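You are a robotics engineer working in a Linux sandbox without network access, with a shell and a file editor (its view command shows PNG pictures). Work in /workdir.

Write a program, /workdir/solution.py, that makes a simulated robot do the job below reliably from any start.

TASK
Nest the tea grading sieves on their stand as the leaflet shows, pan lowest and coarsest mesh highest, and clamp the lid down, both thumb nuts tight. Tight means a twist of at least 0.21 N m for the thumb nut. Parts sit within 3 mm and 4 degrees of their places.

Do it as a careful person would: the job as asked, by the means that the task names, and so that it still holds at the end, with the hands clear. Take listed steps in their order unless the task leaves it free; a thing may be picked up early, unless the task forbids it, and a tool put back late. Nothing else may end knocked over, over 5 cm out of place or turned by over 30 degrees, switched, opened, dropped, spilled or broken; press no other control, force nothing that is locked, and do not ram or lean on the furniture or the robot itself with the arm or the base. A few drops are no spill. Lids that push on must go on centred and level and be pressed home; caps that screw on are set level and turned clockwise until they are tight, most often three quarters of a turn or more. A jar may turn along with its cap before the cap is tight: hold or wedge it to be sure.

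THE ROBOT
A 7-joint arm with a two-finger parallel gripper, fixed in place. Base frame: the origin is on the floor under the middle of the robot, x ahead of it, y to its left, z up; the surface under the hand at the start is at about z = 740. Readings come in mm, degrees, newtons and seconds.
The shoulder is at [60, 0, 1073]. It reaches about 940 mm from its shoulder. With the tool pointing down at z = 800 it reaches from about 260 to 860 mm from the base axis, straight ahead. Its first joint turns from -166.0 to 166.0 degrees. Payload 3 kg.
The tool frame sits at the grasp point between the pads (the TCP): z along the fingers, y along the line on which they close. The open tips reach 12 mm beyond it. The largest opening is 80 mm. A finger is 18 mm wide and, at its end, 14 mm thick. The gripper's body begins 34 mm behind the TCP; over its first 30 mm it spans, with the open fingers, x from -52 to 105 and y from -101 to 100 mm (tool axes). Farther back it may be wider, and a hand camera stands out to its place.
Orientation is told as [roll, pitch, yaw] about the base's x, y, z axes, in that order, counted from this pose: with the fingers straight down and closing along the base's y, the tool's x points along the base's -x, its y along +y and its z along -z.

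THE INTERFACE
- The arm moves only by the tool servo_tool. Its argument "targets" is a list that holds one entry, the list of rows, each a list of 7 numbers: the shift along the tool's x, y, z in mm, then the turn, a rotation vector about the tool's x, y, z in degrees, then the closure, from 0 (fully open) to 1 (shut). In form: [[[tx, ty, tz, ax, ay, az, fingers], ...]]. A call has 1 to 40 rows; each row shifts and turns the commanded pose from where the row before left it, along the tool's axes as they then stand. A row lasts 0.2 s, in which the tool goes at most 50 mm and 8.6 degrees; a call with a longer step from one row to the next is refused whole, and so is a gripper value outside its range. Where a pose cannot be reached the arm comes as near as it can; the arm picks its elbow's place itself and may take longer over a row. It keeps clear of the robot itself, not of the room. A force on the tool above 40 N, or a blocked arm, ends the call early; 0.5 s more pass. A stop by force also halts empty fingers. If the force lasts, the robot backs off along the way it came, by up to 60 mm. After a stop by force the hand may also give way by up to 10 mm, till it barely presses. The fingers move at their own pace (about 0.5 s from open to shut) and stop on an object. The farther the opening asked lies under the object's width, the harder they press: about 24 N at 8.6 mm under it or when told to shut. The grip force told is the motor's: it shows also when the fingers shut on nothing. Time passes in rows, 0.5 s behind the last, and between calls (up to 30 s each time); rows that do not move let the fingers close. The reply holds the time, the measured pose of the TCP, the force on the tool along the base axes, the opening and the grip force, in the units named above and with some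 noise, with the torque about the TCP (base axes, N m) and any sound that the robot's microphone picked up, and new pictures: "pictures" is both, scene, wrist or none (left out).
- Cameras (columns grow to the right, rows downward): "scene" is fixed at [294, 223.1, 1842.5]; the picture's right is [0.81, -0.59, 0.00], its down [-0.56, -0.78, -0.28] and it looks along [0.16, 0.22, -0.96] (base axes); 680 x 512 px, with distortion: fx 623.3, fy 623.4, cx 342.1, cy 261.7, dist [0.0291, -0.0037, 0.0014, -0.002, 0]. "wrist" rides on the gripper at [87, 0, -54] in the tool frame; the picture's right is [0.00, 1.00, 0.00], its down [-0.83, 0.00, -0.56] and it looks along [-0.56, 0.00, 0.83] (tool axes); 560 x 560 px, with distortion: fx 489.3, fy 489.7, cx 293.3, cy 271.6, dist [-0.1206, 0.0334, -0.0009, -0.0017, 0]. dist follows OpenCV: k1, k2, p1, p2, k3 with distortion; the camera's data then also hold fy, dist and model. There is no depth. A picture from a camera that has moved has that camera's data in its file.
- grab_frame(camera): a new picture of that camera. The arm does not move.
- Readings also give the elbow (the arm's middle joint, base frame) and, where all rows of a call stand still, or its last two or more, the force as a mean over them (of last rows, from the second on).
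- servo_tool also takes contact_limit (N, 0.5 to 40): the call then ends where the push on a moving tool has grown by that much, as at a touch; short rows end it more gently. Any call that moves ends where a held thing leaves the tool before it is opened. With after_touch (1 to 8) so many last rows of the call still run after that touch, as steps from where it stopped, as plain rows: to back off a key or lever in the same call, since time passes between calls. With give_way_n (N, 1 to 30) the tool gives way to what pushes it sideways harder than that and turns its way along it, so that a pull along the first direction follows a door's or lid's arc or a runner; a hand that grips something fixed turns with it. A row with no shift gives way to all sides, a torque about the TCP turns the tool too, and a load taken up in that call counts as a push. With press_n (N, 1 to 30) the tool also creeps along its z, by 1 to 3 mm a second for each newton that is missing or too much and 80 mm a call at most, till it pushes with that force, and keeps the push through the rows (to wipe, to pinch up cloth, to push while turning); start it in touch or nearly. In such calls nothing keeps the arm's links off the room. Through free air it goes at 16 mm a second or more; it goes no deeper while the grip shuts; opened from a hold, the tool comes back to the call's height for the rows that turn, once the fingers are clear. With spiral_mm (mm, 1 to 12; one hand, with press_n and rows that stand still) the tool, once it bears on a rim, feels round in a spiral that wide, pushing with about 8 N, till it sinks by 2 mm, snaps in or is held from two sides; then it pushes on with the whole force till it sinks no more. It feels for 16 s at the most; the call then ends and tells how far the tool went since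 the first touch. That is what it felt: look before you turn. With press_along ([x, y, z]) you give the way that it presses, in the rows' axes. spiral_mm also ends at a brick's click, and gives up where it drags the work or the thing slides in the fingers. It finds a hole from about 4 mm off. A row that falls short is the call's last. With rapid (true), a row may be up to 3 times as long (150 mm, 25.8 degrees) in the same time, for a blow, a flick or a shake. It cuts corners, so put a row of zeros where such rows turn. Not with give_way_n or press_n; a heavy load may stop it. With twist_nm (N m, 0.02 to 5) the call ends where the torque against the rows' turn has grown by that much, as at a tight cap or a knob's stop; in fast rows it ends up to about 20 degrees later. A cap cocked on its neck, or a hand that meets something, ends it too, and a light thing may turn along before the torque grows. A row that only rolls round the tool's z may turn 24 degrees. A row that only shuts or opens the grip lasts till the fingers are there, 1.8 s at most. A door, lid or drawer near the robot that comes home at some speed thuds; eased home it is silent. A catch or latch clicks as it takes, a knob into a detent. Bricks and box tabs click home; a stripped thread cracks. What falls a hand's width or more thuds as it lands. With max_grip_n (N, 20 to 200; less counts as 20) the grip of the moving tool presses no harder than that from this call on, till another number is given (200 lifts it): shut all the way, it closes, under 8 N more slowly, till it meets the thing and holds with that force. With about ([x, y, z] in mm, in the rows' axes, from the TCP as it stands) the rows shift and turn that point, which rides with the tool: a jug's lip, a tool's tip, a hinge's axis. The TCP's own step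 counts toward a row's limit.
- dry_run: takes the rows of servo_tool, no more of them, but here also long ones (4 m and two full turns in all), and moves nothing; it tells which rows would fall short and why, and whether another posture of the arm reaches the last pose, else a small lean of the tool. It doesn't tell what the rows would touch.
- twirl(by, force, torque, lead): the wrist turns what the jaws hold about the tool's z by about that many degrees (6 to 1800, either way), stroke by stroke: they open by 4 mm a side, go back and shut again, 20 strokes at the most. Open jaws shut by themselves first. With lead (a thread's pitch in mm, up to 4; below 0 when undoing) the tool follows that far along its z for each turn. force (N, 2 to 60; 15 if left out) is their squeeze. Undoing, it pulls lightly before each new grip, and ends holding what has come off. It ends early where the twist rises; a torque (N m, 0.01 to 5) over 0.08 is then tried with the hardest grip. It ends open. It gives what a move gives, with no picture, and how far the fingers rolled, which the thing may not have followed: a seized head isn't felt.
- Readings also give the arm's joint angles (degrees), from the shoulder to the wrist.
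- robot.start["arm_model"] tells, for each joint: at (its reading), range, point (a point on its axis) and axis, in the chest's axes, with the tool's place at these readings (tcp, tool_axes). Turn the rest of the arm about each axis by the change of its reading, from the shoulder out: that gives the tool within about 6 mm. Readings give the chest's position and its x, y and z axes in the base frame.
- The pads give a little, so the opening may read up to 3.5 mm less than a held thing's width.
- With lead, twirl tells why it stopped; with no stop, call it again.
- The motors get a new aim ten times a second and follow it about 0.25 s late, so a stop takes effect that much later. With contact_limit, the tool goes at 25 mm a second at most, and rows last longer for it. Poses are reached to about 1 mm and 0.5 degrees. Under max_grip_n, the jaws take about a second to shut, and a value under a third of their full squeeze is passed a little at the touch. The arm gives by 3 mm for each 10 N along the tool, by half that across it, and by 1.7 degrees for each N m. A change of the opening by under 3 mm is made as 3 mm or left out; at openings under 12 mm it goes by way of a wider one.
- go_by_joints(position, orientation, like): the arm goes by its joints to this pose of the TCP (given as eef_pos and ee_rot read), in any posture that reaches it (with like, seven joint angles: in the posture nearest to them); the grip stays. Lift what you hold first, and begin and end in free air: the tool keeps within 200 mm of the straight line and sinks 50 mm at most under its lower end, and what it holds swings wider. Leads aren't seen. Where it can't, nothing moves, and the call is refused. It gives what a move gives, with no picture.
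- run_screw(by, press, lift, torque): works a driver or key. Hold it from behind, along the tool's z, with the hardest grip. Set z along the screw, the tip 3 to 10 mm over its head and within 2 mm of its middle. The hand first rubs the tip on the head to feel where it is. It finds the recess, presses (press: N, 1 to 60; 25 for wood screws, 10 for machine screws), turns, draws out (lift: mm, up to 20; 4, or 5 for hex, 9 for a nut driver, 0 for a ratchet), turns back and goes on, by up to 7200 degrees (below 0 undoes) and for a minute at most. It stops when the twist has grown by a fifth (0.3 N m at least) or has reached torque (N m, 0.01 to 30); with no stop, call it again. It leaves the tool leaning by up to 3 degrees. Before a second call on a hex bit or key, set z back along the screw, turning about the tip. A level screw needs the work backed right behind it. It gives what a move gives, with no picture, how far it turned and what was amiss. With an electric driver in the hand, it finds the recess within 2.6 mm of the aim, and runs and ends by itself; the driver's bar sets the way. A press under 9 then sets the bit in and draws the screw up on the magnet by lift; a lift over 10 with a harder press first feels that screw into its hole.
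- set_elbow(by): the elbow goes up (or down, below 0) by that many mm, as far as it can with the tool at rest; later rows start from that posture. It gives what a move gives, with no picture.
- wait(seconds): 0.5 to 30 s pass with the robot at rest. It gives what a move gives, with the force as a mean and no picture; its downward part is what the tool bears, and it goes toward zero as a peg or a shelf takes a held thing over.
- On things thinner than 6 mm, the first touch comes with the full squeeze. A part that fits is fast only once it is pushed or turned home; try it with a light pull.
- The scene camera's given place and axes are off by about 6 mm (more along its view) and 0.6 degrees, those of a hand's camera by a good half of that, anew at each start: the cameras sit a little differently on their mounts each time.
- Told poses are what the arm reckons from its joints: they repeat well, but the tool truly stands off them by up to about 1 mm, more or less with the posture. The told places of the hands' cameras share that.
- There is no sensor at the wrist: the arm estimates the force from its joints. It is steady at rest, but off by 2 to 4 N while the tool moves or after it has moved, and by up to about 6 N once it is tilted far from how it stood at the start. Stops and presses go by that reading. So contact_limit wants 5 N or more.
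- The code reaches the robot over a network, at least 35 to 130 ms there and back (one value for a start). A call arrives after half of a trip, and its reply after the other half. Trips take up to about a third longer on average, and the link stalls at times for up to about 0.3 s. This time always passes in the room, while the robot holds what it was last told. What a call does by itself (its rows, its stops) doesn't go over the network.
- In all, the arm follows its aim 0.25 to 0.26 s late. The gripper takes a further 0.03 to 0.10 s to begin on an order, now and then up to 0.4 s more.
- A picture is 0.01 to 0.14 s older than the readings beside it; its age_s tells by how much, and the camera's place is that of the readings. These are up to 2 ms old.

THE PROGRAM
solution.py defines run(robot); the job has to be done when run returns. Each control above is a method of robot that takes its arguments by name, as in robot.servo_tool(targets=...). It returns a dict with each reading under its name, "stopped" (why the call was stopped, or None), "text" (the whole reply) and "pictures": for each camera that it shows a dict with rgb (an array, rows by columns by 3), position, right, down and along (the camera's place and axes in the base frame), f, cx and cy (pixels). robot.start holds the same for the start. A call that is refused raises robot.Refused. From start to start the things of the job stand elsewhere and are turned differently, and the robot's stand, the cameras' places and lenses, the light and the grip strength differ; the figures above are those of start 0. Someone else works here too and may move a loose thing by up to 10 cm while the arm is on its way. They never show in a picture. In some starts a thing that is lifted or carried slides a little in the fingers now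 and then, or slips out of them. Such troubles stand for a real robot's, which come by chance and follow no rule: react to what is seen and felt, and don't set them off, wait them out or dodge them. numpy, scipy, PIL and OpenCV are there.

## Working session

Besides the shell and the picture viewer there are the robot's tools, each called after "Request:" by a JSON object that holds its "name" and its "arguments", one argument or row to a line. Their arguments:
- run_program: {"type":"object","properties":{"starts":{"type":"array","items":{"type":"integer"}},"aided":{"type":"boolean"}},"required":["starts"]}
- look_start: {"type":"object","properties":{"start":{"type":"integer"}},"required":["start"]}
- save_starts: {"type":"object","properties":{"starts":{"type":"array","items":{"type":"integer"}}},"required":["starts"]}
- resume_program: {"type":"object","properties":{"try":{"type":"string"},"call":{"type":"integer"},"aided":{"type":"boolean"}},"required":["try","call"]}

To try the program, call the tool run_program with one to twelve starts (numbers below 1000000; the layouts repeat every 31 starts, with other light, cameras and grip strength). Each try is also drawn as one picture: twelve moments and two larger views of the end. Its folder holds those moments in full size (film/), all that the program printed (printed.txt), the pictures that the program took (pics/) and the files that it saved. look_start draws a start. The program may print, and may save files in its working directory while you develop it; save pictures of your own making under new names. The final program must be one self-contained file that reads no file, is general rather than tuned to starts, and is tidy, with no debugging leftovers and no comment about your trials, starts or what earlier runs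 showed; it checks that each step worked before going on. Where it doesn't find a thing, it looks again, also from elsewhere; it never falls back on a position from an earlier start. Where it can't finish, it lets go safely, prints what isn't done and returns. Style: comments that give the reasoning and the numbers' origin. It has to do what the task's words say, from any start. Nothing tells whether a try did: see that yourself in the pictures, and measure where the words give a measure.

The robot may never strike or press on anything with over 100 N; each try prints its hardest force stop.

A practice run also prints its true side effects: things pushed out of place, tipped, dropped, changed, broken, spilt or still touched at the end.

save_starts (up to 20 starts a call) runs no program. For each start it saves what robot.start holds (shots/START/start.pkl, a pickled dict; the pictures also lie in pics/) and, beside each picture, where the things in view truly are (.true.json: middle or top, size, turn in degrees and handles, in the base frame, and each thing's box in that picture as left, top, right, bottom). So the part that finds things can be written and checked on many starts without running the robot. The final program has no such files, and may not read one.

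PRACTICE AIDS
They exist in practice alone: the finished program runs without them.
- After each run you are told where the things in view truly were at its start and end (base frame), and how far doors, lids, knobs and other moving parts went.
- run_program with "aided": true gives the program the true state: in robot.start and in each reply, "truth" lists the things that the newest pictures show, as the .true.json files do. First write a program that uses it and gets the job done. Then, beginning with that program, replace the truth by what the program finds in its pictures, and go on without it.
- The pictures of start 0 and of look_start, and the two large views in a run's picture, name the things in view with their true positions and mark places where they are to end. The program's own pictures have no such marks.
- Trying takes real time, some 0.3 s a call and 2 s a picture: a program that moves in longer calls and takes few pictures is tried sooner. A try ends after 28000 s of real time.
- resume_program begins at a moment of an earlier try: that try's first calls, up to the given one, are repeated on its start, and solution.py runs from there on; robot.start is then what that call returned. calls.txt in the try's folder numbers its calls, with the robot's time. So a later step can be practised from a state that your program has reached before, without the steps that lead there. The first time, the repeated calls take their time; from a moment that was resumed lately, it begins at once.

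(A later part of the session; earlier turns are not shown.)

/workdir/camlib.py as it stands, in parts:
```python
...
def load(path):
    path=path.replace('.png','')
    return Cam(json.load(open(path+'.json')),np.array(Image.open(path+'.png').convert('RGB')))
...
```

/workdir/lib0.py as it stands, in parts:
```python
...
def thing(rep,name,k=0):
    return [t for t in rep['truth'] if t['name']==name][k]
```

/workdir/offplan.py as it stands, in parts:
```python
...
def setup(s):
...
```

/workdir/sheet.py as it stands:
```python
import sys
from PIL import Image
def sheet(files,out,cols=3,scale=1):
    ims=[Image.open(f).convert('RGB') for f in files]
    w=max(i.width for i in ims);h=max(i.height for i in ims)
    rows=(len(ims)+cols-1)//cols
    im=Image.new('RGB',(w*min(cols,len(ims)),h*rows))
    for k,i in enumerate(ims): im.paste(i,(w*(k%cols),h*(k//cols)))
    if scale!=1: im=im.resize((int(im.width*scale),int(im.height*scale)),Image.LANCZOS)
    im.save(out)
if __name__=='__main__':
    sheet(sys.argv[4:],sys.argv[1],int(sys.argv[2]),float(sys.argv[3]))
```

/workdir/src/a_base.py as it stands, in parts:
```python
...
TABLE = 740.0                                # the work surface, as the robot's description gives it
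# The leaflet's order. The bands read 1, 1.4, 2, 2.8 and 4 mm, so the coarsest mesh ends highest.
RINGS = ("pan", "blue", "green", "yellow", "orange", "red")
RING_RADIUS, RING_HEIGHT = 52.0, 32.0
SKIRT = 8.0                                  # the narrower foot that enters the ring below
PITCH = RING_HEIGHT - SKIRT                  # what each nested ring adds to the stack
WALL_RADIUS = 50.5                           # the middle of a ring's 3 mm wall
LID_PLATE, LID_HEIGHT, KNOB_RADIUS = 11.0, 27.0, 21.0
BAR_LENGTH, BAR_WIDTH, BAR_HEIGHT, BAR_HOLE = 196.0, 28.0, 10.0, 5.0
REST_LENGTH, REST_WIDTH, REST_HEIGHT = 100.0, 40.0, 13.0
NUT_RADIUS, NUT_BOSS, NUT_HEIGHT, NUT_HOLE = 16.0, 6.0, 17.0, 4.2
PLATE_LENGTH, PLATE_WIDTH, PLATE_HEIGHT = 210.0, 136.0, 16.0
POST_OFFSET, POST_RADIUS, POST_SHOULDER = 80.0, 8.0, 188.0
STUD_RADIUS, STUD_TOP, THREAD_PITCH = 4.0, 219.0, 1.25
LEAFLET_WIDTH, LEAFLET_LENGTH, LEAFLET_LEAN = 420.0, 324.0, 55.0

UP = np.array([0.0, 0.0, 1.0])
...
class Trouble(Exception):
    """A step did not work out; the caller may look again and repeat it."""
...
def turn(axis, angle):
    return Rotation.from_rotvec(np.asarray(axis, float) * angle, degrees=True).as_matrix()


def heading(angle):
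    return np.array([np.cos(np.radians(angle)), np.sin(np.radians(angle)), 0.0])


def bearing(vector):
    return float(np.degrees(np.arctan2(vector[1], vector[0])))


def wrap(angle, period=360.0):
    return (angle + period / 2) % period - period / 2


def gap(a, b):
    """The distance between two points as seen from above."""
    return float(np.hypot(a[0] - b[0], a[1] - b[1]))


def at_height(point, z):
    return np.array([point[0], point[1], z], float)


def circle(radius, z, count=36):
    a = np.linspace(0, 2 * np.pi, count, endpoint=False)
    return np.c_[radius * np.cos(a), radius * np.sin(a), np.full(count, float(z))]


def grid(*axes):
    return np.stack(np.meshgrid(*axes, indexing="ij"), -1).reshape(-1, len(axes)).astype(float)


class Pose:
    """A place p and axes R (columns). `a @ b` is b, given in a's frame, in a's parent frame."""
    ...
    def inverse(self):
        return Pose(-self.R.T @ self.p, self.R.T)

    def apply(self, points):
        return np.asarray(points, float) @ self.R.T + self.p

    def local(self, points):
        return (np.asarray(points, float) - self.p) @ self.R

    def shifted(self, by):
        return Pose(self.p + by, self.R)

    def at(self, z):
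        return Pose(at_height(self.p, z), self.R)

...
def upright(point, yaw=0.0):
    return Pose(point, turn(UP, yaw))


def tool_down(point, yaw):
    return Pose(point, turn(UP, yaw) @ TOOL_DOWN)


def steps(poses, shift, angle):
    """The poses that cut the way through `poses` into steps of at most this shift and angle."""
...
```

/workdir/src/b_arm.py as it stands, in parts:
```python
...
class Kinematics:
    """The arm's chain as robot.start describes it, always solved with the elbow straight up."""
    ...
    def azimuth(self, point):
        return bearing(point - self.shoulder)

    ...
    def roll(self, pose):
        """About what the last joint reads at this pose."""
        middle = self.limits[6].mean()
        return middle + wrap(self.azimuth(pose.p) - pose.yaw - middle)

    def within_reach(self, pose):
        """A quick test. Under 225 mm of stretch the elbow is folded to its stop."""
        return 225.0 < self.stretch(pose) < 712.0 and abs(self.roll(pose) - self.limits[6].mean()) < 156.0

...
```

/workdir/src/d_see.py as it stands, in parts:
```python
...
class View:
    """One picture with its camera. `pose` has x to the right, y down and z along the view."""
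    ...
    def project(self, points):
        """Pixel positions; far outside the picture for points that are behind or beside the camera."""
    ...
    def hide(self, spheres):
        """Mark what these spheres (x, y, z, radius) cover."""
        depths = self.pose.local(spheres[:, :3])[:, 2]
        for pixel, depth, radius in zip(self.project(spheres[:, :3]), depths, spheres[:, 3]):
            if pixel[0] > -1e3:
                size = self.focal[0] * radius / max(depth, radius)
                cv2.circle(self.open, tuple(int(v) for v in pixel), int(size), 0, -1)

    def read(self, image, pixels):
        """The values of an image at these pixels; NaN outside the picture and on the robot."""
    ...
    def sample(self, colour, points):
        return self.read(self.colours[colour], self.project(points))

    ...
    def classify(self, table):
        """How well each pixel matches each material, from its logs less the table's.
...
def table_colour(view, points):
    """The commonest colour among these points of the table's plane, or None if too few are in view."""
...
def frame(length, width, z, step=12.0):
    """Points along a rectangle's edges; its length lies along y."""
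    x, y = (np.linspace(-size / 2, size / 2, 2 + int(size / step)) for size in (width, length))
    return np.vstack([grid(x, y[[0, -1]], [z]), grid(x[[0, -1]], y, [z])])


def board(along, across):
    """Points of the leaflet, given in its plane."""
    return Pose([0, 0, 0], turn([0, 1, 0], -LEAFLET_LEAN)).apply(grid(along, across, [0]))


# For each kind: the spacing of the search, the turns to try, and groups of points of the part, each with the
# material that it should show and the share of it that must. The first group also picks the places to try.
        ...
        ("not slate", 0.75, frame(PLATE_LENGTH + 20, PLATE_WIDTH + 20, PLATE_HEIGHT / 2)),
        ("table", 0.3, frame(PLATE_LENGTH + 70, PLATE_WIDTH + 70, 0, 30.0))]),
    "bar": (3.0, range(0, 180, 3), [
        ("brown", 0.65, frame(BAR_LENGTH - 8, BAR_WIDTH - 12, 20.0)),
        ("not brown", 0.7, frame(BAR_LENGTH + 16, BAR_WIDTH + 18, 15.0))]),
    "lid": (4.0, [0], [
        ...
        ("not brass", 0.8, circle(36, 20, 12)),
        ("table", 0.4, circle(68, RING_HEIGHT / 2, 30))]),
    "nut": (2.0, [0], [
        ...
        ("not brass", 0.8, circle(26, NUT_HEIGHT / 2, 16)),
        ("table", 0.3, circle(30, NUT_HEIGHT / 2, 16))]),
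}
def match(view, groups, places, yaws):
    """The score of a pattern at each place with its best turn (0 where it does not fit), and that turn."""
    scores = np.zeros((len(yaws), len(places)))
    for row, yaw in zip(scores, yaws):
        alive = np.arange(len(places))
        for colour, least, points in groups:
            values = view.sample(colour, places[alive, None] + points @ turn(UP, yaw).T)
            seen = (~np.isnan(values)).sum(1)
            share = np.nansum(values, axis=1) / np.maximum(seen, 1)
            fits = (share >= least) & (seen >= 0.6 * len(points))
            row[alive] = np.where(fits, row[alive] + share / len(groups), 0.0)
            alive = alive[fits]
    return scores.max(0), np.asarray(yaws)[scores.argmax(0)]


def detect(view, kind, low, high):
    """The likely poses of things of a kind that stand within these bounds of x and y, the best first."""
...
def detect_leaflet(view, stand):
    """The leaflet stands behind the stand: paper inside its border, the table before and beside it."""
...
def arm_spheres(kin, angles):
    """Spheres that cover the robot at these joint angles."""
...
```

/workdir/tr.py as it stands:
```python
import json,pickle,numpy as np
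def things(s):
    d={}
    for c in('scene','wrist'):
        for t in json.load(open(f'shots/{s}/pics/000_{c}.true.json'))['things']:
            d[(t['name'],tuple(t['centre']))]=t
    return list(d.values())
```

View /workdir/v/s.png

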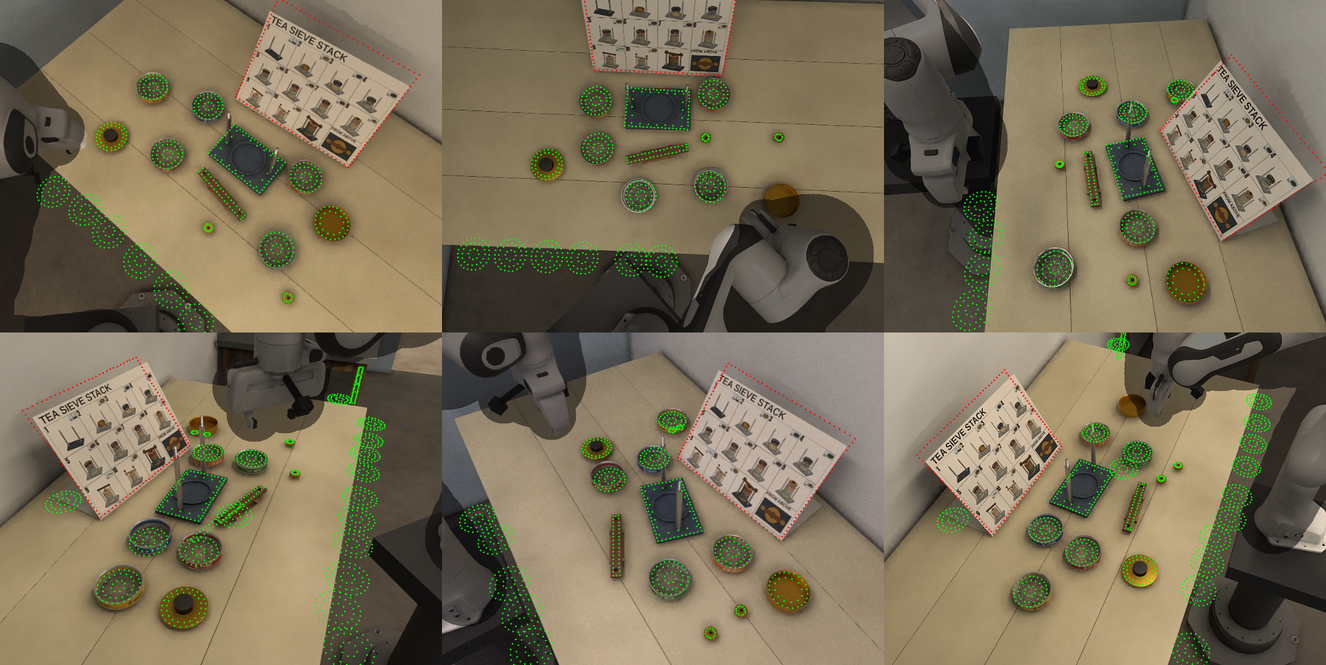

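```bash
cd /workdir && cat > t_leaf.py <<'E'
import sys,time,pickle,json
from offplan import setup
exec(''.join(open(f'src/{f}.py').read() for f in ('a_base','b_arm','c_plan','d_see')))
from scipy.optimize import minimize
np.set_printoptions(precision=1,suppress=True)
for s in (4,11,27,28,29,37,5,14):
    st=pickle.load(open(f'shots/{s}/start.pkl','rb')); room=setup(s); kin=Kinematics(st)
    v=View(st['pictures']['scene'])
    P=grid(np.arange(-200,1000,15),np.arange(-950,950,15),[TABLE]); r=np.hypot(P[:,0]-60,P[:,1]); P=P[(r>300)&(r<850)]
    v.classify(table_colour(v,P)); lf=detect_leaflet(v,room.stand)[1]
    L=cv2.GaussianBlur(v.rgb,(0,0),1.5); G=np.sqrt((cv2.Sobel(L,cv2.CV_32F,1,0)**2+cv2.Sobel(L,cv2.CV_32F,0,1)**2).sum(2))
    def sc(x):
        p=lf@upright([x[0],x[1],0],x[2])@Pose([0,0,0],turn([0,1,0],-x[3])); pts=p.apply(frame(x[5],x[4],0,420/60*x[5]/420)+[x[4]/2,0,0]); uv=v.project(pts).astype(np.float32)
        return -np.sqrt(cv2.remap(G,uv[None,:,0],uv[None,:,1],cv2.INTER_LINEAR)).mean()
    best=min((minimize(sc,[0,0,0,l,ln,420],method='Nelder-Mead',options=dict(initial_simplex=np.vstack([np.zeros(6),np.diag([3,3,1,2,5,4])])+[0,0,0,l,ln,420],maxfev=600)) for l in (55,60,64) for ln in (290,305)),key=lambda r:r.fun)
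    print(s,best.x,best.fun)
E
python3 t_leaf.py
```

```text
4 [ -3.3  -0.5   0.8  60.3 299.5 415. ] -13.758343696594238
11 [  8.2   7.6  -1.   59.  289.3 428.5] -14.210444450378418
27 [ 13.   -1.    0.6  60.9 287.7 423.8] -12.244478225708008
28 [ -2.4  -3.5   0.9  60.3 303.  420. ] -13.523492813110352
29 [ -0.8   3.7  -0.1  59.7 304.9 427.5] -13.675766944885254
37 [ -2.1   3.4  -2.   59.6 301.1 421.9] -12.97757625579834
5 [ -0.9  -1.3  -0.4  59.1 299.7 423.9] -13.376144409179688
14 [ -2.8  -1.2  -0.1  59.1 298.9 423.3] -11.973302841186523
```

```bash
cd /workdir && python3 - <<'E'
import re
p='src/a_base.py'; s=open(p).read()
s=s.replace('LEAFLET_WIDTH, LEAFLET_LENGTH, LEAFLET_LEAN = 420.0, 324.0, 55.0','LEAFLET_WIDTH, LEAFLET_LENGTH, LEAFLET_LEAN = 422.0, 300.0, 60.0')
s=s.replace('''RINGS = ("pan", "blue", "green", "yellow", "orange", "red")''','''STACK = ("pan", "blue sieve", "green sieve", "yellow sieve", "orange sieve", "red sieve", "lid")''')
open(p,'w').write(s)
p='src/d_see.py'; s=open(p).read()
s=s.replace('''def board(along, across):
    """Points of the leaflet, given in its plane."""
    return Pose([0, 0, 0], turn([0, 1, 0], -LEAFLET_LEAN)).apply(grid(along, across, [0]))


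''','''def opposite(points):
    """Pairs of points on opposite sides of the middle; a pair matches only as well as its worse point."""
    return np.stack([points, points * [-1, -1, 1]], axis=1)


''')
s=s.replace('''("table", 0.3, frame(PLATE_LENGTH + 70, PLATE_WIDTH + 70, 0, 30.0))]),''','''("table", 0.1, opposite(frame(PLATE_LENGTH + 70, PLATE_WIDTH + 70, 0, 30.0)))]),''')
s=s.replace('''("not brown", 0.7, frame(BAR_LENGTH + 16, BAR_WIDTH + 18, 15.0))]),''','''("not brown", 0.7, frame(BAR_LENGTH + 16, BAR_WIDTH + 18, 15.0)),
        ("table", 0.1, opposite(frame(BAR_LENGTH + 40, BAR_WIDTH + 50, 0, 30.0)))]),''')
s=s.replace('''("table", 0.4, circle(68, RING_HEIGHT / 2, 30))]),''','''("table", 0.15, opposite(circle(68, RING_HEIGHT / 2, 30)))]),''')
s=s.replace('''("table", 0.3, circle(30, NUT_HEIGHT / 2, 16))]),''','''("table", 0.15, opposite(circle(30, NUT_HEIGHT / 2, 16)))]),''')
s=s.replace('''            values = view.sample(colour, places[alive, None] + points @ turn(UP, yaw).T)
''','''            pattern = points.reshape(len(points), -1, 3) @ turn(UP, yaw).T
            values = view.sample(colour, places[alive, None, None] + pattern).min(2)
''')
s=s.replace('(seen >= 0.6 * len(points))','(seen >= (0.6 if points.ndim == 2 else 0.3) * len(points))')
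open(p,'w').write(s)
E
cat > src/c_plan.py <<'E'

# ----------------------------------------------------------------------------------------------
# Room to move: the hand is a set of boxes and capsules, what stands about is a cloud of balls
# ----------------------------------------------------------------------------------------------
# (x, y and z ranges in the tool's axes), from the robot's description and pictures of the hand.
HAND_BOXES = np.array([
    [[-24, 24], [-104, 104], [-62, -34]],      # the body, thinner at its lower end
    [[-35, 35], [-104, 104], [-152, -62]],     # the body, and the grip on the last link
    [[-53, -20], [-19, 19], [-98, -34]],       # the box on its back
    [[70, 112], [-17, 17], [-86, -39]],        # the camera
    [[30, 80], [-8, 8], [-112, -62]],          # the camera's stalk
], float)
HAND_CORNERS = np.vstack([grid(*box) for box in HAND_BOXES])
HIGH = TABLE + 330.0    # travel by the joints may sink 50 mm; the tips then still clear the 260 mm leaflet

# Half the width, half the length and the height of each kind of part.
SIZES = {
    "pan": (RING_RADIUS, RING_RADIUS, RING_HEIGHT),
    "sieve": (RING_RADIUS, RING_RADIUS, RING_HEIGHT),
    "lid": (RING_RADIUS, RING_RADIUS, LID_HEIGHT),
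    "nut": (NUT_RADIUS, NUT_RADIUS, NUT_HEIGHT),
    "bar": (BAR_WIDTH / 2, BAR_LENGTH / 2, BAR_HEIGHT),
    "rest": (REST_WIDTH / 2, REST_LENGTH / 2, REST_HEIGHT),
}


def box_distance(points, boxes):
    """The least distance from each point to the boxes, below 0 inside one."""
    out = np.abs(points[:, None] - boxes.mean(2)) - (boxes[..., 1] - boxes[..., 0]) / 2
    return (np.linalg.norm(np.maximum(out, 0), axis=2) + np.minimum(out.max(2), 0)).min(1)


def line_distance(points, a, b):
    share = np.clip((points - a) @ (b - a) / ((b - a) @ (b - a)), 0, 1)
    return np.linalg.norm(points - a - share[:, None] * (b - a), axis=1)


def balls(points, radius):
    return np.c_[points, np.full(len(points), float(radius))]


def board(along, across):
    """Points of the leaflet in its own frame, from their places on the leaning sheet."""
    return grid(along, across, [0]) @ turn([0, 1, 0], -LEAFLET_LEAN).T


class Part:
    """A loose thing. Its pose has the origin under its middle, z up, and y along a bar."""

    def __init__(self, kind, pose):
        self.kind = kind
        self.name = kind        # a sieve's name gains its colour once that has been seen
        self.pose = pose
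        self.placed = False

    def outline(self):
        """Points on its edges and its top, in its own frame."""
        x, y, top = SIZES[self.kind]
        if self.kind in ("bar", "rest"):
            return grid(np.linspace(-x, x, 3), np.linspace(-y, y, int(y / 5)), [0, top])
        if self.kind == "lid":
            return np.vstack([circle(x, LID_PLATE), circle(36, LID_PLATE, 18), circle(KNOB_RADIUS, top, 14)])
        return np.vstack([circle(x, top, int(x)), circle(x, top / 3, int(x)), circle(x / 2, top, 8)])

    def distance(self, points):
        """From points given in its own frame to its hull."""
        x, y, top = SIZES[self.kind]
        if self.kind in ("bar", "rest"):
            return box_distance(points, np.array([[[-x, x], [-y, y], [0, top]]]))
        out = np.c_[np.hypot(points[:, 0], points[:, 1]) - x, np.abs(points[:, 2] - top / 2) - top / 2]
        return np.linalg.norm(np.maximum(out, 0), axis=1) + np.minimum(out.max(1), 0)


class Grip:
    """A way to hold a part: the tool's pose, the part's pose in the tool, and the opening on the way there."""

    def __init__(self, pose, held, opening, cost):
        self.pose, self.held, self.opening, self.cost = pose, held, opening, cost


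class Room:
    """What is known to stand on the table, and the plans that keep the arm clear of it."""

    def __init__(self, kin):
        self.kin = kin
        self.stand = None      # origin under the seat's middle, x away from the robot, y through the posts
        self.leaflet = None    # origin in the middle of its lower edge, x towards its back
        self.parts = []

    def seat(self, level):
        """The foot of the part at this level of the stack: the pan's is 0, the lid's 6."""
        return self.stand.shifted(UP * (PLATE_HEIGHT + level * PITCH))

    def stud(self, side):
        """The top of the left (1) or the right (-1) stud."""
        return self.stand @ Pose([0.0, side * POST_OFFSET, STUD_TOP])

    def cloud(self, without=None):
        """Everything but one part. The bar's rest is left out with it: the fingers stay above the rest."""
        found = [balls(part.pose.apply(part.outline()), 1.0) for part in self.parts
                 if part is not without and not (part.kind == "rest" and without and without.kind == "bar")]
        plate = grid(np.linspace(-1, 1, 12) * PLATE_WIDTH / 2, np.linspace(-1, 1, 18) * PLATE_LENGTH / 2,
                     [PLATE_HEIGHT])
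        posts = grid([0], [-POST_OFFSET, POST_OFFSET], np.arange(POST_SHOULDER - POST_RADIUS, PLATE_HEIGHT, -7))
        studs = grid([0], [-POST_OFFSET, POST_OFFSET], np.arange(STUD_TOP - STUD_RADIUS, POST_SHOULDER, -5))
        found += [balls(self.stand.apply(plate), 0.0), balls(self.stand.apply(posts), POST_RADIUS),
                  balls(self.stand.apply(studs), STUD_RADIUS)]
        if self.leaflet is not None:
            sheet = board(np.linspace(0, LEAFLET_LENGTH, 17), np.linspace(-1, 1, 22) * LEAFLET_WIDTH / 2)
            found.append(balls(self.leaflet.apply(sheet), 12.0))    # its place is known to about a centimetre
        return np.vstack(found)

    def clearance(self, pose, opening, cloud, load=None):
        """The least gap between the cloud and the hand, the wrist and the load (a part and its pose in the tool)."""
        least = pose.apply(HAND_CORNERS)[:, 2].min() - TABLE
        cloud = cloud[np.hypot(*(cloud[:, :2] - pose.p[:2]).T) < 330.0]
        if not len(cloud):
            return least
        points = cloud[:, :3]
        # A finger is 18 by 14 mm at its end and 27 mm thick at its root.
        fingers = [[[-10, 10], sorted([s * opening / 2, s * (opening / 2 + thick)]), z]
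                   for s in (-1, 1) for thick, z in ((14, [-7, 12]), (27, [-34, -7]))]
        gaps = box_distance(pose.local(points), np.vstack([HAND_BOXES, fingers]))
        # The last two links stand along the tool. The forearm's fork passes the wrist's centre on the left.
        wrist = self.kin.wrist(pose)
        left = heading(self.kin.azimuth(wrist) + 90.0)
        back = self.kin.shoulder + UP * 150.0 - wrist
        for a, b, radius in ((pose.apply([0, 0, -150]), pose.apply([0, 0, -250]), 48.0),
                             (pose.apply([0, 0, -210]), wrist, 55.0),
                             (wrist, wrist + 75.0 * left, 62.0),
                             (wrist + 40.0 * left, wrist + 0.4 * back, 62.0)):
            gaps = np.minimum(gaps, line_distance(points, a, b) - radius)
        if load is not None:
            part, held = load
            gaps = np.minimum(gaps, part.distance((pose @ held).local(points)))
        return min(least, float((gaps - cloud[:, 3]).min()))

    def way_clearance(self, poses, opening, cloud, load=None, needed=-np.inf):
        """The least clearance along a way; gives up as soon as that is under what is needed."""
        least = np.inf
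        for pose in poses[:1] + steps(poses, 14.0, 7.0):
            if not self.kin.within_reach(pose):
                return -np.inf
            least = min(least, self.clearance(pose, opening, cloud, load))
            if least < needed:
                break
        return least

    def above(self, pose, z):
        """The pose at another height, drawn in or out where that would be beyond the arm's reach."""
        stretch, outward = self.kin.stretch(pose), heading(self.kin.azimuth(pose.p))
        pose = pose.at(z)
        for _ in range(60):
            if self.kin.stretch(pose) > max(700.0, stretch):
                pose = pose.shifted(-3.0 * outward)
            elif self.kin.stretch(pose) < min(245.0, stretch):
                pose = pose.shifted(3.0 * outward)
            else:
                break
        return pose

    def column(self, pose):
        """The way up from a pose to the height of travel."""
        heights = [z for z in pose.p[2] + np.array([40.0, 90.0, 140.0, 220.0]) if z < HIGH - 5.0]
        return [pose] + [self.above(pose, z) for z in heights + [max(HIGH, pose.p[2])]]

    def best(self, options, cloud, needed=3.0, ample=14.0):
        """The option with the least cost, counting a lack of room as one, that can be reached from above."""
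        choice, lowest = None, np.inf
        for grip in sorted(options, key=lambda option: option.cost):
            if grip.cost >= lowest:
                break
            way = self.column(grip.pose)
            enough = max(needed, ample - (lowest - grip.cost))
            room = self.way_clearance(way, grip.opening, cloud, needed=enough)
            if room >= enough and all(self.kin.inverse(pose) is not None for pose in (way[0], way[-1])):
                choice, lowest = grip, grip.cost + max(0.0, ample - room)
        return choice

    def strain(self, pose):
        """A cost for poses near the ends of the elbow's or the last joint's range, where the arm follows badly."""
        stretch = self.kin.stretch(pose)
        return (0.3 * max(0.0, stretch - 690.0, 260.0 - stretch)
                + 0.2 * max(0.0, abs(self.kin.roll(pose) - self.kin.limits[6].mean()) - 135.0))

    def ring_grips(self, part):
        """A ring is wider than the jaws, so one finger goes inside and they pinch its wall.

        Where an upright tool cannot get at it, the tool leans away from the ring's middle. The pads then tip
        the ring up until its wall lies flat on them, so it sits in the hand just the same.
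        """
        outward = self.kin.azimuth(part.pose.p) - part.pose.yaw
        for swing, side, lean in itertools.product(range(-180, 180, 10), (-1, 1), (0, 6, 11, 16, 21)):
            inward = heading(outward + swing)
            # The pads are 17 mm tall, so they lie on the wall with the TCP 8 mm under the rim. A leaning tool
            # grips higher, to keep the hand's low end off the neighbours.
            depth = 8.0 if lean < 11 else 6.0
            square = tool_down(at_height(-WALL_RADIUS * inward, RING_HEIGHT - depth), outward + swing + 90.0 * side)
            pose = part.pose @ Pose(square.p, turn(np.cross(inward, UP), lean) @ square.R)
            # Rings are let down with the last joint near 90 degrees either way; a like grip saves turning.
            twist = abs(abs(self.kin.roll(pose)) - 90.0)
            yield Grip(pose, square.inverse(), 22.0,
                       0.5 * lean + 0.005 * abs(swing) + 0.03 * twist + self.strain(pose))

    def round_grips(self, part, height, opening, roll):
        """From above on a knob or a nut, best with the last joint at `roll`; far or near ones with a lean."""
        outward = self.kin.azimuth(part.pose.p) - part.pose.yaw
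        for swing, lean in itertools.product(range(-180, 180, 15), (0, 10, -10, 20, -20, 30)):
            if lean and swing not in (0, -180):
                continue
            grip = Pose([0, 0, height + 0.15 * abs(lean)],
                        turn(heading(outward - 90.0), lean) @ tool_down([0, 0, 0], outward + swing).R)
            pose = part.pose @ grip
            yield Grip(pose, grip.inverse(), opening,
                       abs(lean) + 0.03 * abs(self.kin.roll(pose) - roll) + self.strain(pose))

    def bar_grips(self, part, offsets):
        """Across the bar, the tips 1.5 mm over its underside, so that it can be set on a flat top.

        An offset is towards the camera, which then has the nearer hole in full view.
        """
        for (rank, offset), side in itertools.product(enumerate(offsets), (-1, 1)):
            square = tool_down([0, 0, 13.5], 90.0 * side)
            grip = Pose(square.p + offset * square.R[:, 0], square.R)
            pose = part.pose @ grip
            twist = abs(abs(self.kin.roll(pose)) - 90.0)
            yield Grip(pose, grip.inverse(), 46.0, rank + 0.01 * twist + self.strain(pose))

    def placings(self, part, held, foot, roll, opening):
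        """The tool poses that put a held part on this foot, best with the last joint at `roll`."""
        for yaw in range(0, 360, 180 if part.kind == "bar" else 5):
            pose = foot @ upright([0, 0, 0], yaw) @ held.inverse()
            # Rings are let down by their near wall: the far one is harder to reach and close to the leaflet.
            if part.kind not in ("pan", "sieve") or self.stand.local(pose.p)[0] < -40.0:
                yield Grip(pose, held, opening, 0.02 * abs(self.kin.roll(pose) - roll) + self.strain(pose))

    def carry(self, start, goal, part, held, opening):
        """A way for a held part from one pose in free air to another.

        It stays as low as the neighbours allow, so that a part that slips has the least way to fall, and
        rises only in front of its goal. Where no low way is free it goes over the posts.
        """
        cloud, load = self.cloud(part), (part, held)
        needed = min(8.0, min(self.clearance(p, opening, cloud, load) for p in (start, goal)) - 0.5)

        def route(*corners):
            # The last joint cannot go all the way round, so the turn is shared out by that joint's angle.
            points = np.vstack([np.linspace(a, b, 3)[1:] for a, b in zip(corners, corners[1:])])
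            run = np.cumsum([gap(a, b) for a, b in zip([corners[0], *points], points)])
            rolls = np.interp(run, [0.0, max(run[-1], 1.0)], [self.kin.roll(start), self.kin.roll(goal)])
            poses = [tool_down(point, self.kin.azimuth(point) - roll) for point, roll in zip(points, rolls)]
            return poses[:-1]

        low = max(start.p[2], TABLE + RING_HEIGHT + 12.0 + max(held.p[2], 12.0))
        top = max(low, goal.p[2])
        first, last = [start, self.above(start, low)], [self.above(goal, top), goal]
        ways = [[start, self.above(start, top)] + last] if gap(start.p, goal.p) < 60.0 else []
        back = -self.stand.R[:, 0] if gap(goal.p, self.stand.p) < 110.0 else np.zeros(3)
        detours = [self.stand.apply([x, y, low - TABLE]) for x in (-150, -220, -290) for y in (-300, -200, 200, 300)]
        for distance, detour in itertools.product((130.0, 170.0), [None] + detours):
            front = goal.shifted(back * distance).at(low)
            middle = (first[-1].p + front.p) / 2 if detour is None else detour
            ways.append(first + route(first[-1].p, middle, front.p) + [front, front.at(top)] + last)
        ways.sort(key=lambda way: sum(np.linalg.norm(a.p - b.p) for a, b in zip(way, way[1:])))
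        up, down = self.column(start), self.column(goal)
        ways.append(up + route(up[-1].p, (up[-1].p + down[-1].p) / 2, down[-1].p) + down[::-1])
        for way in ways:
            if self.way_clearance(way, opening, cloud, load, needed) >= needed:
                return way
        raise Trouble(f"there is no free way for the {part.name}")
E
cat > offplan.py <<'E'
import sys,time,pickle
from tr import things
exec(''.join(open(f'src/{f}.py').read() for f in ('a_base','b_arm','c_plan','d_see')))
np.set_printoptions(precision=0,suppress=True)
KIND={'brass pan':'pan','sieve lid':'lid','thumb nut':'nut','clamp bar':'bar'}
def named(room,n): return [p for p in room.parts if p.name==n][0]
def setup(s,leaf=False):
    st=pickle.load(open(f'shots/{s}/start.pkl','rb')); room=Room(Kinematics(st)); T=things(s)
    for t in T:
        foot=[*t['centre'][:2],t['foot_top_z'][0]]; n=t['name']
        if n=='sieve stand':
            room.stand=upright(foot,bearing(foot)+wrap(t['yaw']+90-bearing(foot),180))
        elif n=='clamp bar':
            room.parts+=[Part('bar',upright(foot,t['yaw']+90)),Part('rest',upright(at_height(foot,TABLE),t['yaw']+90))]
        elif n in('bar rest','leaflet'): pass
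        else:
            p=Part(KIND.get(n,'sieve'),upright(foot)); p.name=KIND.get(n,n); room.parts.append(p)
    if leaf:
        v=View(st['pictures']['scene']); v.hide(arm_spheres(room.kin,st['joint angles']))
        P=grid(np.arange(-200,1000,15),np.arange(-950,950,15),[TABLE]); r=np.hypot(P[:,0]-60,P[:,1]); P=P[(r>300)&(r<850)]
        v.classify(table_colour(v,P)); f=detect(v,'stand',(-200,-950),(1000,950))
        if f: v.pose=v.pose.shifted(room.stand.p-f[0][1].p)
        room.leaflet=detect_leaflet(v,room.stand)[1]
    return room
if __name__=='__main__':
  for s in map(int,sys.argv[1:]):
    room=setup(s,True); t0=time.time(); out=f'{s}:'
    bar=named(room,'bar'); g=room.best(room.bar_grips(bar,(0,15,-15,30,-30,50,-50)),room.cloud(bar)); out+=f' bar {g and round(room.way_clearance(room.column(g.pose),46,room.cloud(bar)))}'
    room.parts.remove(bar)
    def go(part,g,foot,roll,op):
        cloud=room.cloud(part); n=part.name
        if g is None: return f' | {n} NONE'
        pl=room.best(room.placings(part,g.held,foot,roll if roll is not None else room.kin.roll(g.pose),g.opening),cloud)
        out=f' | {n[:3]} t{g.pose.tilt:.0f} c{room.way_clearance(room.column(g.pose),g.opening,cloud):.0f} q{room.kin.roll(g.pose):.0f}'
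        if pl is None: return out+' NOPLACE'
        out+=f'>{room.kin.roll(pl.pose):.0f} c{room.way_clearance(room.column(pl.pose),g.opening,cloud):.0f}'
        try:
            w=room.carry(room.above(g.pose,g.pose.p[2]+44),pl.pose,part,g.held,op); out+='' if max(p.p[2] for p in w)<1000 else ' HIGH'
        except Trouble: out+=' NOWAY'
        return out
    for lev,n in enumerate(STACK):
        part=named(room,n); cloud=room.cloud(part)
        g=room.best(room.ring_grips(part) if n!='lid' else room.round_grips(part,26,62,-45),cloud)
        out+=go(part,g,room.seat(lev).shifted(UP*(SKIRT+6)),None,3 if n!='lid' else 42); part.pose=room.seat(lev)
    room.parts.append(Part('bar',room.stand.shifted(UP*188)))
    for side,part in zip((-1,1),[p for p in room.parts if p.kind=='nut']):
        g=room.best(room.round_grips(part,16,52,-45),room.cloud(part)); out+=go(part,g,room.stud(side).shifted(UP*8),None,30); part.pose=room.stud(side).shifted(-UP*21)
    print(out,f'{time.time()-t0:.0f}s',flush=True)
E
(python3 offplan.py $(seq 0 15) > v/p1.txt & python3 offplan.py $(seq 16 30) > v/p2.txt; wait); cat v/p1.txt v/p2.txt
```

```text
0: bar 41 | pan t0 c45 q90>87 c18 | blu t0 c34 q90>86 c17 | gre t0 c28 q90>86 c17 | yel t11 c40 q90>88 c18 | ora t0 c32 q-90>-85 c16 | red t0 c58 q90>88 c17 | lid t0 c60 q-45>-46 c20 | nut t0 c38 q-45>-43 c27 | nut t0 c50 q-45>-46 c27 2s
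1: bar 29 | pan t6 c13 q-69>-66 c14 | blu t0 c25 q90>90 c17 | gre t0 c58 q90>88 c17 | yel t6 c24 q90>90 c17 | ora t0 c16 q-101>-99 c14 | red t0 c58 q90>87 c17 | lid t0 c60 q-45>-45 c20 | nut t0 c35 q-45>-46 c27 | nut t0 c50 q-45>-43 c27 3s
2: bar 22 | pan t0 c40 q90>86 c24 | blu t0 c17 q90>87 c17 | gre t0 c58 q90>87 c17 | yel t0 c34 q90>85 c17 | ora t0 c58 q90>85 c17 | red t0 c56 q90>87 c17 | lid t0 c60 q-45>-44 c20 | nut t0 c21 q-30>-30 c27 | nut t0 c36 q-45>-44 c27 3s
3: bar 12 | pan t0 c26 q90>90 c21 | blu t0 c13 q-111>-85 c14 | gre t0 c58 q90>86 c17 | yel t0 c30 q90>90 c17 | ora t0 c43 q90>88 c17 | red t0 c43 q90>86 c17 | lid t0 c60 q-45>-43 c20 | nut t0 c50 q-45>-43 c27 | nut t0 c50 q-45>-47 c27 3s
4: bar 27 | pan t0 c25 q90>86 c24 | blu t0 c26 q90>89 c17 | gre t0 c58 q90>90 c17 | yel t0 c52 q90>90 c17 | ora t6 c16 q-90>-91 c17 | red t0 c58 q90>88 c17 | lid t0 c60 q-45>-45 c20 | nut t0 c50 q-45>-43 c27 | nut t0 c37 q-45>-44 c27 2s
5: bar 23 | pan t16 c28 q90>90 c21 | blu t0 c25 q90>89 c17 | gre t0 c58 q90>87 c17 | yel t0 c57 q90>88 c17 | ora t0 c45 q90>87 c17 | red t0 c58 q90>90 c17 | lid t0 c60 q-45>-46 c20 | nut t0 c41 q-45>-45 c27 | nut t0 c50 q-45>-45 c27 2s
6: bar 14 | pan t0 c45 q90>86 c26 | blu t0 c27 q90>87 c17 | gre t11 c22 q-90>75 c17 | yel t16 c30 q90>88 c19 | ora t0 c37 q-90>-91 c17 | red t0 c58 q90>87 c17 | lid t0 c60 q-45>-44 c20 | nut t0 c50 q-45>-44 c27 | nut t0 c50 q-45>-47 c27 2s
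7: bar 38 | pan t0 c39 q90>93 c16 | blu t0 c25 q90>90 c14 | gre t0 c58 q90>93 c16 | yel t0 c58 q90>89 c14 | ora t0 c32 q-90>-75 c17 | red t0 c58 q90>87 c16 | lid t0 c60 q-45>-46 c20 | nut t0 c35 q-45>-43 c27 | nut t0 c50 q-45>-45 c27 3s
8: bar 37 | pan t0 c36 q90>88 c24 | blu t0 c16 q-101>-100 c17 | gre t0 c40 q90>87 c17 | yel t0 c30 q90>86 c17 | ora t16 c15 q-153>-103 c16 | red t0 c57 q90>86 c17 | lid t0 c60 q-45>-47 c20 | nut t0 c50 q-45>-47 c27 | nut t10 c36 q0>-1 c27 3s
9: bar 22 | pan t0 c30 q90>85 c19 | blu t0 c18 q-90>80 c15 | gre t0 c58 q90>88 c17 | yel t11 c40 q90>89 c19 | ora t0 c27 q-90>-87 c16 | red t0 c36 q90>89 c17 | lid t0 c60 q-45>-46 c20 | nut t0 c50 q-45>-45 c27 | nut t0 c35 q-45>-46 c27 3s
10: bar 29 | pan t0 c49 q90>86 c26 | blu t0 c58 q90>87 c17 | gre t0 c58 q90>90 c17 | yel t0 c18 q79>77 c17 | ora t6 c20 q-90>-88 c17 | red t0 c51 q90>85 c17 | lid t0 c60 q-45>-45 c20 | nut t0 c35 q-45>-43 c27 | nut t0 c50 q-45>-43 c27 2s
11: bar 29 | pan t0 c25 q90>67 c21 | blu t0 c25 q90>72 c15 | gre t0 c58 q90>70 c17 | yel t0 c58 q90>73 c14 | ora t0 c43 q-90>-97 c17 | red t0 c58 q90>74 c17 | lid t0 c60 q-45>-46 c16 | nut t0 c38 q-45>-47 c27 | nut t0 c50 q-45>-47 c27 2s
12: bar 44 | pan t21 c18 q69>63 c19 | blu t0 c58 q90>66 c16 | gre t0 c41 q90>66 c16 | yel t6 c47 q90>67 c14 | ora t0 c20 q90>64 c17 | red t0 c58 q90>-97 c17 | lid t0 c60 q-45>-47 c15 | nut t0 c48 q-45>-46 c27 | nut t0 c50 q-45>-46 c27 2s
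13: bar 39 | pan t0 c25 q90>86 c26 | blu t0 c14 q79>80 c17 | gre t0 c48 q90>85 c17 | yel t0 c58 q90>88 c17 | ora t0 c21 q-62>71 c15 | red t0 c27 q90>86 c17 | lid t0 c60 q-45>-43 c20 | nut t0 c46 q-45>-45 c27 | nut t10 c36 q0>2 c27 2s
14: bar 20 | pan t0 c44 q90>88 c26 | blu t0 c38 q90>88 c17 | gre t0 c37 q90>86 c17 | yel t0 c58 q90>87 c17 | ora t0 c14 q90>86 c17 | red t0 c48 q90>86 c17 | lid t0 c60 q-45>-43 c20 | nut t0 c44 q-45>-45 c27 | nut t0 c50 q-45>-45 c27 3s
15: bar 17 | pan t0 c32 q90>88 c16 | blu t0 c18 q90>86 c14 | gre t0 c45 q-90>89 c17 | yel t0 c58 q90>89 c16 | ora t0 c40 q90>86 c15 | red t0 c58 q-90>83 c17 | lid t0 c60 q-45>-44 c20 | nut t0 c50 q-45>-43 c27 | nut t0 c50 q-45>-47 c27 3s
16: bar 6 | pan t16 c17 q-101>-101 c26 | blu t0 c34 q90>85 c17 | gre t0 c22 q90>84 c17 | yel t16 c30 q90>85 c18 | ora t0 c58 q90>84 c17 | red t0 c58 q90>86 c17 | lid t0 c60 q-45>-45 c20 | nut t0 c50 q-45>-45 c27 | nut t0 c50 q-45>-47 c27 3s
17: bar 44 | pan t0 c45 q90>85 c26 | blu t0 c56 q90>88 c17 | gre t0 c51 q90>86 c17 | yel t0 c56 q90>86 c17 | ora t0 c21 q-24>70 c17 | red t0 c58 q90>86 c17 | lid t0 c60 q-45>-43 c20 | nut NONE | nut t0 c50 q-45>-45 c27 4s
18: bar 23 | pan t11 c16 q90>88 c16 | blu t0 c47 q90>85 c17 | gre t0 c51 q90>89 c16 | yel t0 c58 q90>86 c17 | ora t11 c16 q-90>-90 c19 | red t0 c56 q90>88 c17 | lid t0 c60 q-45>-45 c20 | nut t0 c50 q-45>-46 c27 | nut t0 c50 q-45>-43 c27 3s
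19: bar 28 | pan t0 c32 q90>88 c20 | blu t0 c35 q90>87 c17 | gre t0 c19 q-73>80 c15 | yel t0 c58 q90>87 c17 | ora t0 c47 q90>85 c17 | red t0 c58 q90>88 c17 | lid t0 c60 q-45>-45 c20 | nut t0 c50 q-45>-43 c27 | nut t0 c50 q-45>-47 c27 3s
20: bar 28 | pan t16 c19 q90>88 c27 | blu t0 c58 q90>85 c17 | gre t0 c32 q90>87 c17 | yel t11 c40 q90>87 c19 | ora t0 c45 q-90>-89 c17 | red t0 c58 q90>88 c17 | lid t0 c60 q-45>-47 c20 | nut t0 c50 q-45>-45 c27 | nut t0 c50 q-45>-45 c27 2s
21: bar 21 | pan t0 c25 q-90>-90 c23 | blu t0 c29 q90>86 c17 | gre t0 c58 q90>87 c15 | yel t0 c58 q90>87 c16 | ora t0 c18 q-90>-89 c17 | red t0 c58 q90>86 c17 | lid t0 c60 q-45>-45 c20 | nut t0 c50 q-45>-45 c27 | nut t0 c50 q-45>-43 c27 2s
22: bar 37 | pan t0 c31 q90>90 c17 | blu t0 c45 q90>89 c17 | gre t0 c43 q90>89 c17 | yel t0 c52 q90>87 c17 | ora t0 c16 q-101>-99 c17 | red t0 c58 q90>88 c17 | lid t0 c60 q-45>-47 c20 | nut t0 c33 q-45>-44 c27 | nut t0 c50 q-45>-45 c27 2s
23: bar 47 | pan t11 c28 q90>87 c22 | blu t0 c25 q90>88 c17 | gre t0 c48 q90>89 c17 | yel t6 c31 q90>88 c17 | ora t0 c16 q-90>-90 c16 | red t0 c58 q90>86 c17 | lid t0 c60 q-45>-47 c20 | nut t0 c34 q-45>-44 c27 | nut t0 c50 q-45>-47 c27 2s
24: bar 34 | pan t0 c30 q90>86 c24 | blu t0 c31 q90>89 c17 | gre t0 c43 q90>90 c17 | yel t0 c58 q90>85 c17 | ora t0 c36 q-90>-91 c17 | red t0 c58 q90>87 c17 | lid t0 c60 q-45>-44 c20 | nut t0 c50 q-45>-44 c27 | nut t0 c50 q-45>-44 c27 2s
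25: bar 44 | pan t0 c30 q90>87 c24 | blu t0 c20 q90>90 c17 | gre t0 c40 q90>89 c17 | yel t0 c34 q90>89 c17 | ora t0 c16 q90>89 c17 | red t0 c58 q90>90 c17 | lid t0 c60 q-45>-43 c20 | nut t0 c50 q-45>-44 c27 | nut t0 c50 q-45>-45 c27 2s
26: bar 15 | pan t0 c20 q90>88 c26 | blu t0 c45 q90>90 c17 | gre t0 c58 q67>74 c17 | yel t6 c47 q90>88 c17 | ora t0 c42 q-90>-88 c17 | red t0 c26 q-90>65 c15 | lid t0 c60 q-45>-44 c20 | nut t0 c50 q-45>-44 c27 | nut t0 c50 q-45>-44 c27 2s
27: bar 34 | pan t21 c20 q90>86 c21 | blu t0 c16 q79>82 c17 | gre t0 c39 q90>89 c17 | yel t11 c14 q-79>-77 c19 | ora t0 c33 q-90>-89 c17 | red t0 c58 q90>88 c17 | lid t0 c60 q-45>-44 c20 | nut t0 c50 q-45>-45 c27 | nut t0 c50 q-45>-43 c27 3s
28: bar 45 | pan t0 c31 q90>89 c21 | blu t0 c18 q90>89 c17 | gre t0 c47 q90>85 c17 | yel t0 c58 q90>87 c17 | ora t0 c19 q90>-57 c16 | red t0 c58 q90>89 c17 | lid t0 c60 q-45>-44 c20 | nut t0 c41 q-45>-44 c27 | nut t0 c50 q-45>-44 c27 3s
29: bar 46 | pan t0 c51 q90>86 c17 | blu t0 c27 q90>87 c17 | gre t0 c40 q90>88 c17 | yel t0 c25 q90>87 c17 | ora t0 c19 q90>88 c17 | red t0 c47 q90>89 c17 | lid t0 c60 q-45>-46 c20 | nut t0 c37 q-45>-44 c27 | nut t0 c50 q-45>-47 c27 2s
30: bar 26 | pan t0 c31 q90>88 c25 | blu t0 c40 q90>90 c17 | gre t0 c56 q90>87 c17 | yel t16 c30 q90>89 c19 | ora t0 c44 q90>85 c17 | red t0 c58 q90>90 c17 | lid t0 c60 q-45>-44 c20 | nut t0 c50 q-45>-44 c27 | nut t0 c50 q-45>-43 c27 3s
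```

```bash
cd /workdir && python3 - <<'E'
p='src/c_plan.py'; s=open(p).read()
s=s.replace('''            # Rings are let down with the last joint near 90 degrees either way; a like grip saves turning.
            twist = abs(abs(self.kin.roll(pose)) - 90.0)
            yield Grip(pose, square.inverse(), 22.0,
                       0.5 * lean + 0.005 * abs(swing) + 0.03 * twist + self.strain(pose))
''','''            # Rings are let down by their near wall, so a like grip saves turning on the way.
            twist = abs(self.kin.roll(pose) + 90.0 * side)
            yield Grip(pose, square.inverse(), 22.0, 0.5 * lean + 0.03 * twist + self.strain(pose))
''')
open(p,'w').write(s)
E
cat > dbg1.py <<'E'
from offplan import *
room=setup(17,True)
for part in [p for p in room.parts if p.kind=='nut']:
    print(part.pose.p, gap(part.pose.p,room.kin.shoulder))
    for g in room.round_grips(part,16,52,-45):
        if g.pose.tilt>1:
            way=room.column(g.pose); print(round(g.pose.tilt),round(room.kin.roll(g.pose)),[round(room.kin.stretch(p)) for p in way],room.clearance(g.pose,52,room.cloud(part)),room.kin.inverse(way[0]),room.kin.inverse(way[-1]))
for s in range(31):
    room=setup(s); print(s,[(p.name,round(gap(p.pose.p,room.kin.shoulder))) for p in room.parts if not 330<gap(p.pose.p,room.kin.shoulder)<780])
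E
python3 dbg1.py
```

```text
[687. 473. 740.] 785.5431369441146
10 -180 [674, 668, 663, 663, 669, 689] -64.56485682023956 [  37.   64.    0.   67.    0.   39. -180.] [  37.   41.    0.   61.   -0.   68. -180.]
10 -180 [741, 737, 735, 737, 740, 739] -21.985121221815145 None None
20 -180 [648, 640, 634, 631, 635, 652] -53.72146576098988 [  37.   61.    0.   78.    0.   22. -180.] [  37.   34.    0.   77.   -0.   50. -180.]
20 -180 [779, 776, 775, 777, 777, 778] -20.26977971590111 None None
30 -180 [629, 619, 610, 605, 606, 619] -53.6009918623528 [  37.   60.    0.   84.    0.    6. -180.] [  37.   29.    0.   88.    0.   33. -180.]
10 0 [674, 668, 663, 663, 669, 689] -64.56485682023964 [37. 64.  0. 67.  0. 39. -0.] [37. 41.  0. 61. -0. 68.  0.]
10 0 [741, 737, 735, 737, 740, 739] -12.712778267652212 None None
20 0 [648, 640, 634, 631, 635, 652] -53.72146576098988 [37. 61.  0. 78.  0. 21. -0.] [37. 33.  0. 77. -0. 50. -0.]
20 0 [779, 776, 775, 777, 777, 778] 0.5950021519301743 None None
30 0 [629, 619, 610, 605, 606, 619] -53.600991862352714 [37. 60.  0. 84.  0.  6. -0.] [37. 29.  0. 88.  0. 33. -0.]
[583. 103. 740.] 533.1634083468219
10 -180 [428, 419, 411, 410, 421, 451] 15.349790881997912 [  11.   32.    0.  134.    0.    4. -180.] [  11.   -7.    0.  130.   -0.   47. -180.]
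10 -180 [492, 486, 483, 485, 499, 530] 12.76499282415503 [  11.   34.    0.  121.    0.   35. -180.] [  11.    3.    0.  113.   -0.   74. -180.]
20 -180 [406, 393, 383, 379, 386, 413] 13.96697433209663 [  11.   33.    0.  138.   -0.  -12. -180.] [  11.  -11.    0.  137.    0.   33. -180.]
20 -180 [529, 524, 522, 525, 539, 568] 10.099449543434261 [  11.   37.    0.  113.    0.   50. -180.] [  11.   10.    0.  103.   -0.   87. -180.]
30 -180 [393, 377, 362, 354, 355, 377] 12.864132810553018 [  11.   37.    0.  141.   -0.  -28. -180.] [  11.  -13.    0.  144.    0.   18. -180.]
10 0 [428, 419, 411, 410, 421, 451] 15.349790881997915 [ 11.  32.   0. 134.   0.   4.  -0.] [ 11.  -7.   0. 130.  -0.  47.   0.]
10 0 [492, 486, 483, 485, 499, 530] 13.864140649745842 [ 11.  34.   0. 121.   0.  35.  -0.] [ 11.   3.   0. 113.  -0.  74.   0.]
20 0 [406, 393, 383, 379, 386, 413] 13.966974332096626 [ 11.  33.   0. 138.  -0. -12.   0.] [ 11. -11.   0. 137.   0.  33.  -0.]
20 0 [529, 524, 522, 525, 539, 568] 10.099449543434256 [ 11.  37.   0. 113.   0.  50.  -0.] [ 11.  10.   0. 103.  -0.  87.   0.]
30 0 [393, 377, 362, 354, 355, 377] -1.725009252406835 [ 11.  37.   0. 141.  -0. -28.   0.] [ 11. -13.   0. 144.   0.  18.  -0.]
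0 [('blue sieve', 791), ('yellow sieve', 865)]
1 [('pan', 852), ('yellow sieve', 835)]
2 [('blue sieve', 799)]
3 [('pan', 803), ('yellow sieve', 807)]
4 [('yellow sieve', 792)]
5 [('pan', 871), ('yellow sieve', 794)]
6 [('green sieve', 249), ('yellow sieve', 867)]
7 [('yellow sieve', 829)]
8 [('orange sieve', 817), ('nut', 803)]
9 [('yellow sieve', 855), ('nut', 792)]
10 []
11 [('pan', 822), ('yellow sieve', 792)]
12 [('pan', 890), ('yellow sieve', 850), ('orange sieve', 807)]
13 [('pan', 811), ('yellow sieve', 816), ('nut', 794)]
14 [('yellow sieve', 798)]
15 [('green sieve', 300), ('yellow sieve', 797)]
16 [('pan', 890), ('yellow sieve', 867)]
17 [('yellow sieve', 831), ('nut', 786)]
18 [('pan', 858), ('yellow sieve', 818)]
19 [('green sieve', 281), ('yellow sieve', 813), ('nut', 305)]
20 [('pan', 871), ('yellow sieve', 863)]
21 [('pan', 818), ('nut', 297)]
22 [('pan', 817), ('yellow sieve', 819)]
23 [('pan', 856), ('yellow sieve', 843), ('orange sieve', 783)]
24 [('yellow sieve', 824), ('nut', 303)]
25 [('pan', 797), ('yellow sieve', 815)]
26 [('pan', 786), ('yellow sieve', 845)]
27 [('pan', 882), ('blue sieve', 805), ('yellow sieve', 865)]
28 [('pan', 798), ('yellow sieve', 820)]
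29 []
30 [('yellow sieve', 874)]
```

```bash
cd /workdir && cat > dbg1.py <<'E'
from offplan import *
room=setup(17,True)
for n in STACK: named(room,n).pose=room.seat(STACK.index(n))
part=[p for p in room.parts if p.kind=='nut'][0]
print(room.stand.local(part.pose.p), room.stand.local(room.leaflet.p), room.leaflet.yaw-room.stand.yaw, room.stand.yaw-room.kin.azimuth(room.stand.p))
E
python3 dbg1.py; python3 sheet.py v/s.png 1 1 shots/17/pics/000_scene.png
```

```text
[ 120. -102.    0.] [ 182. -102.    0.] 5.0 0.6159274610884466
```

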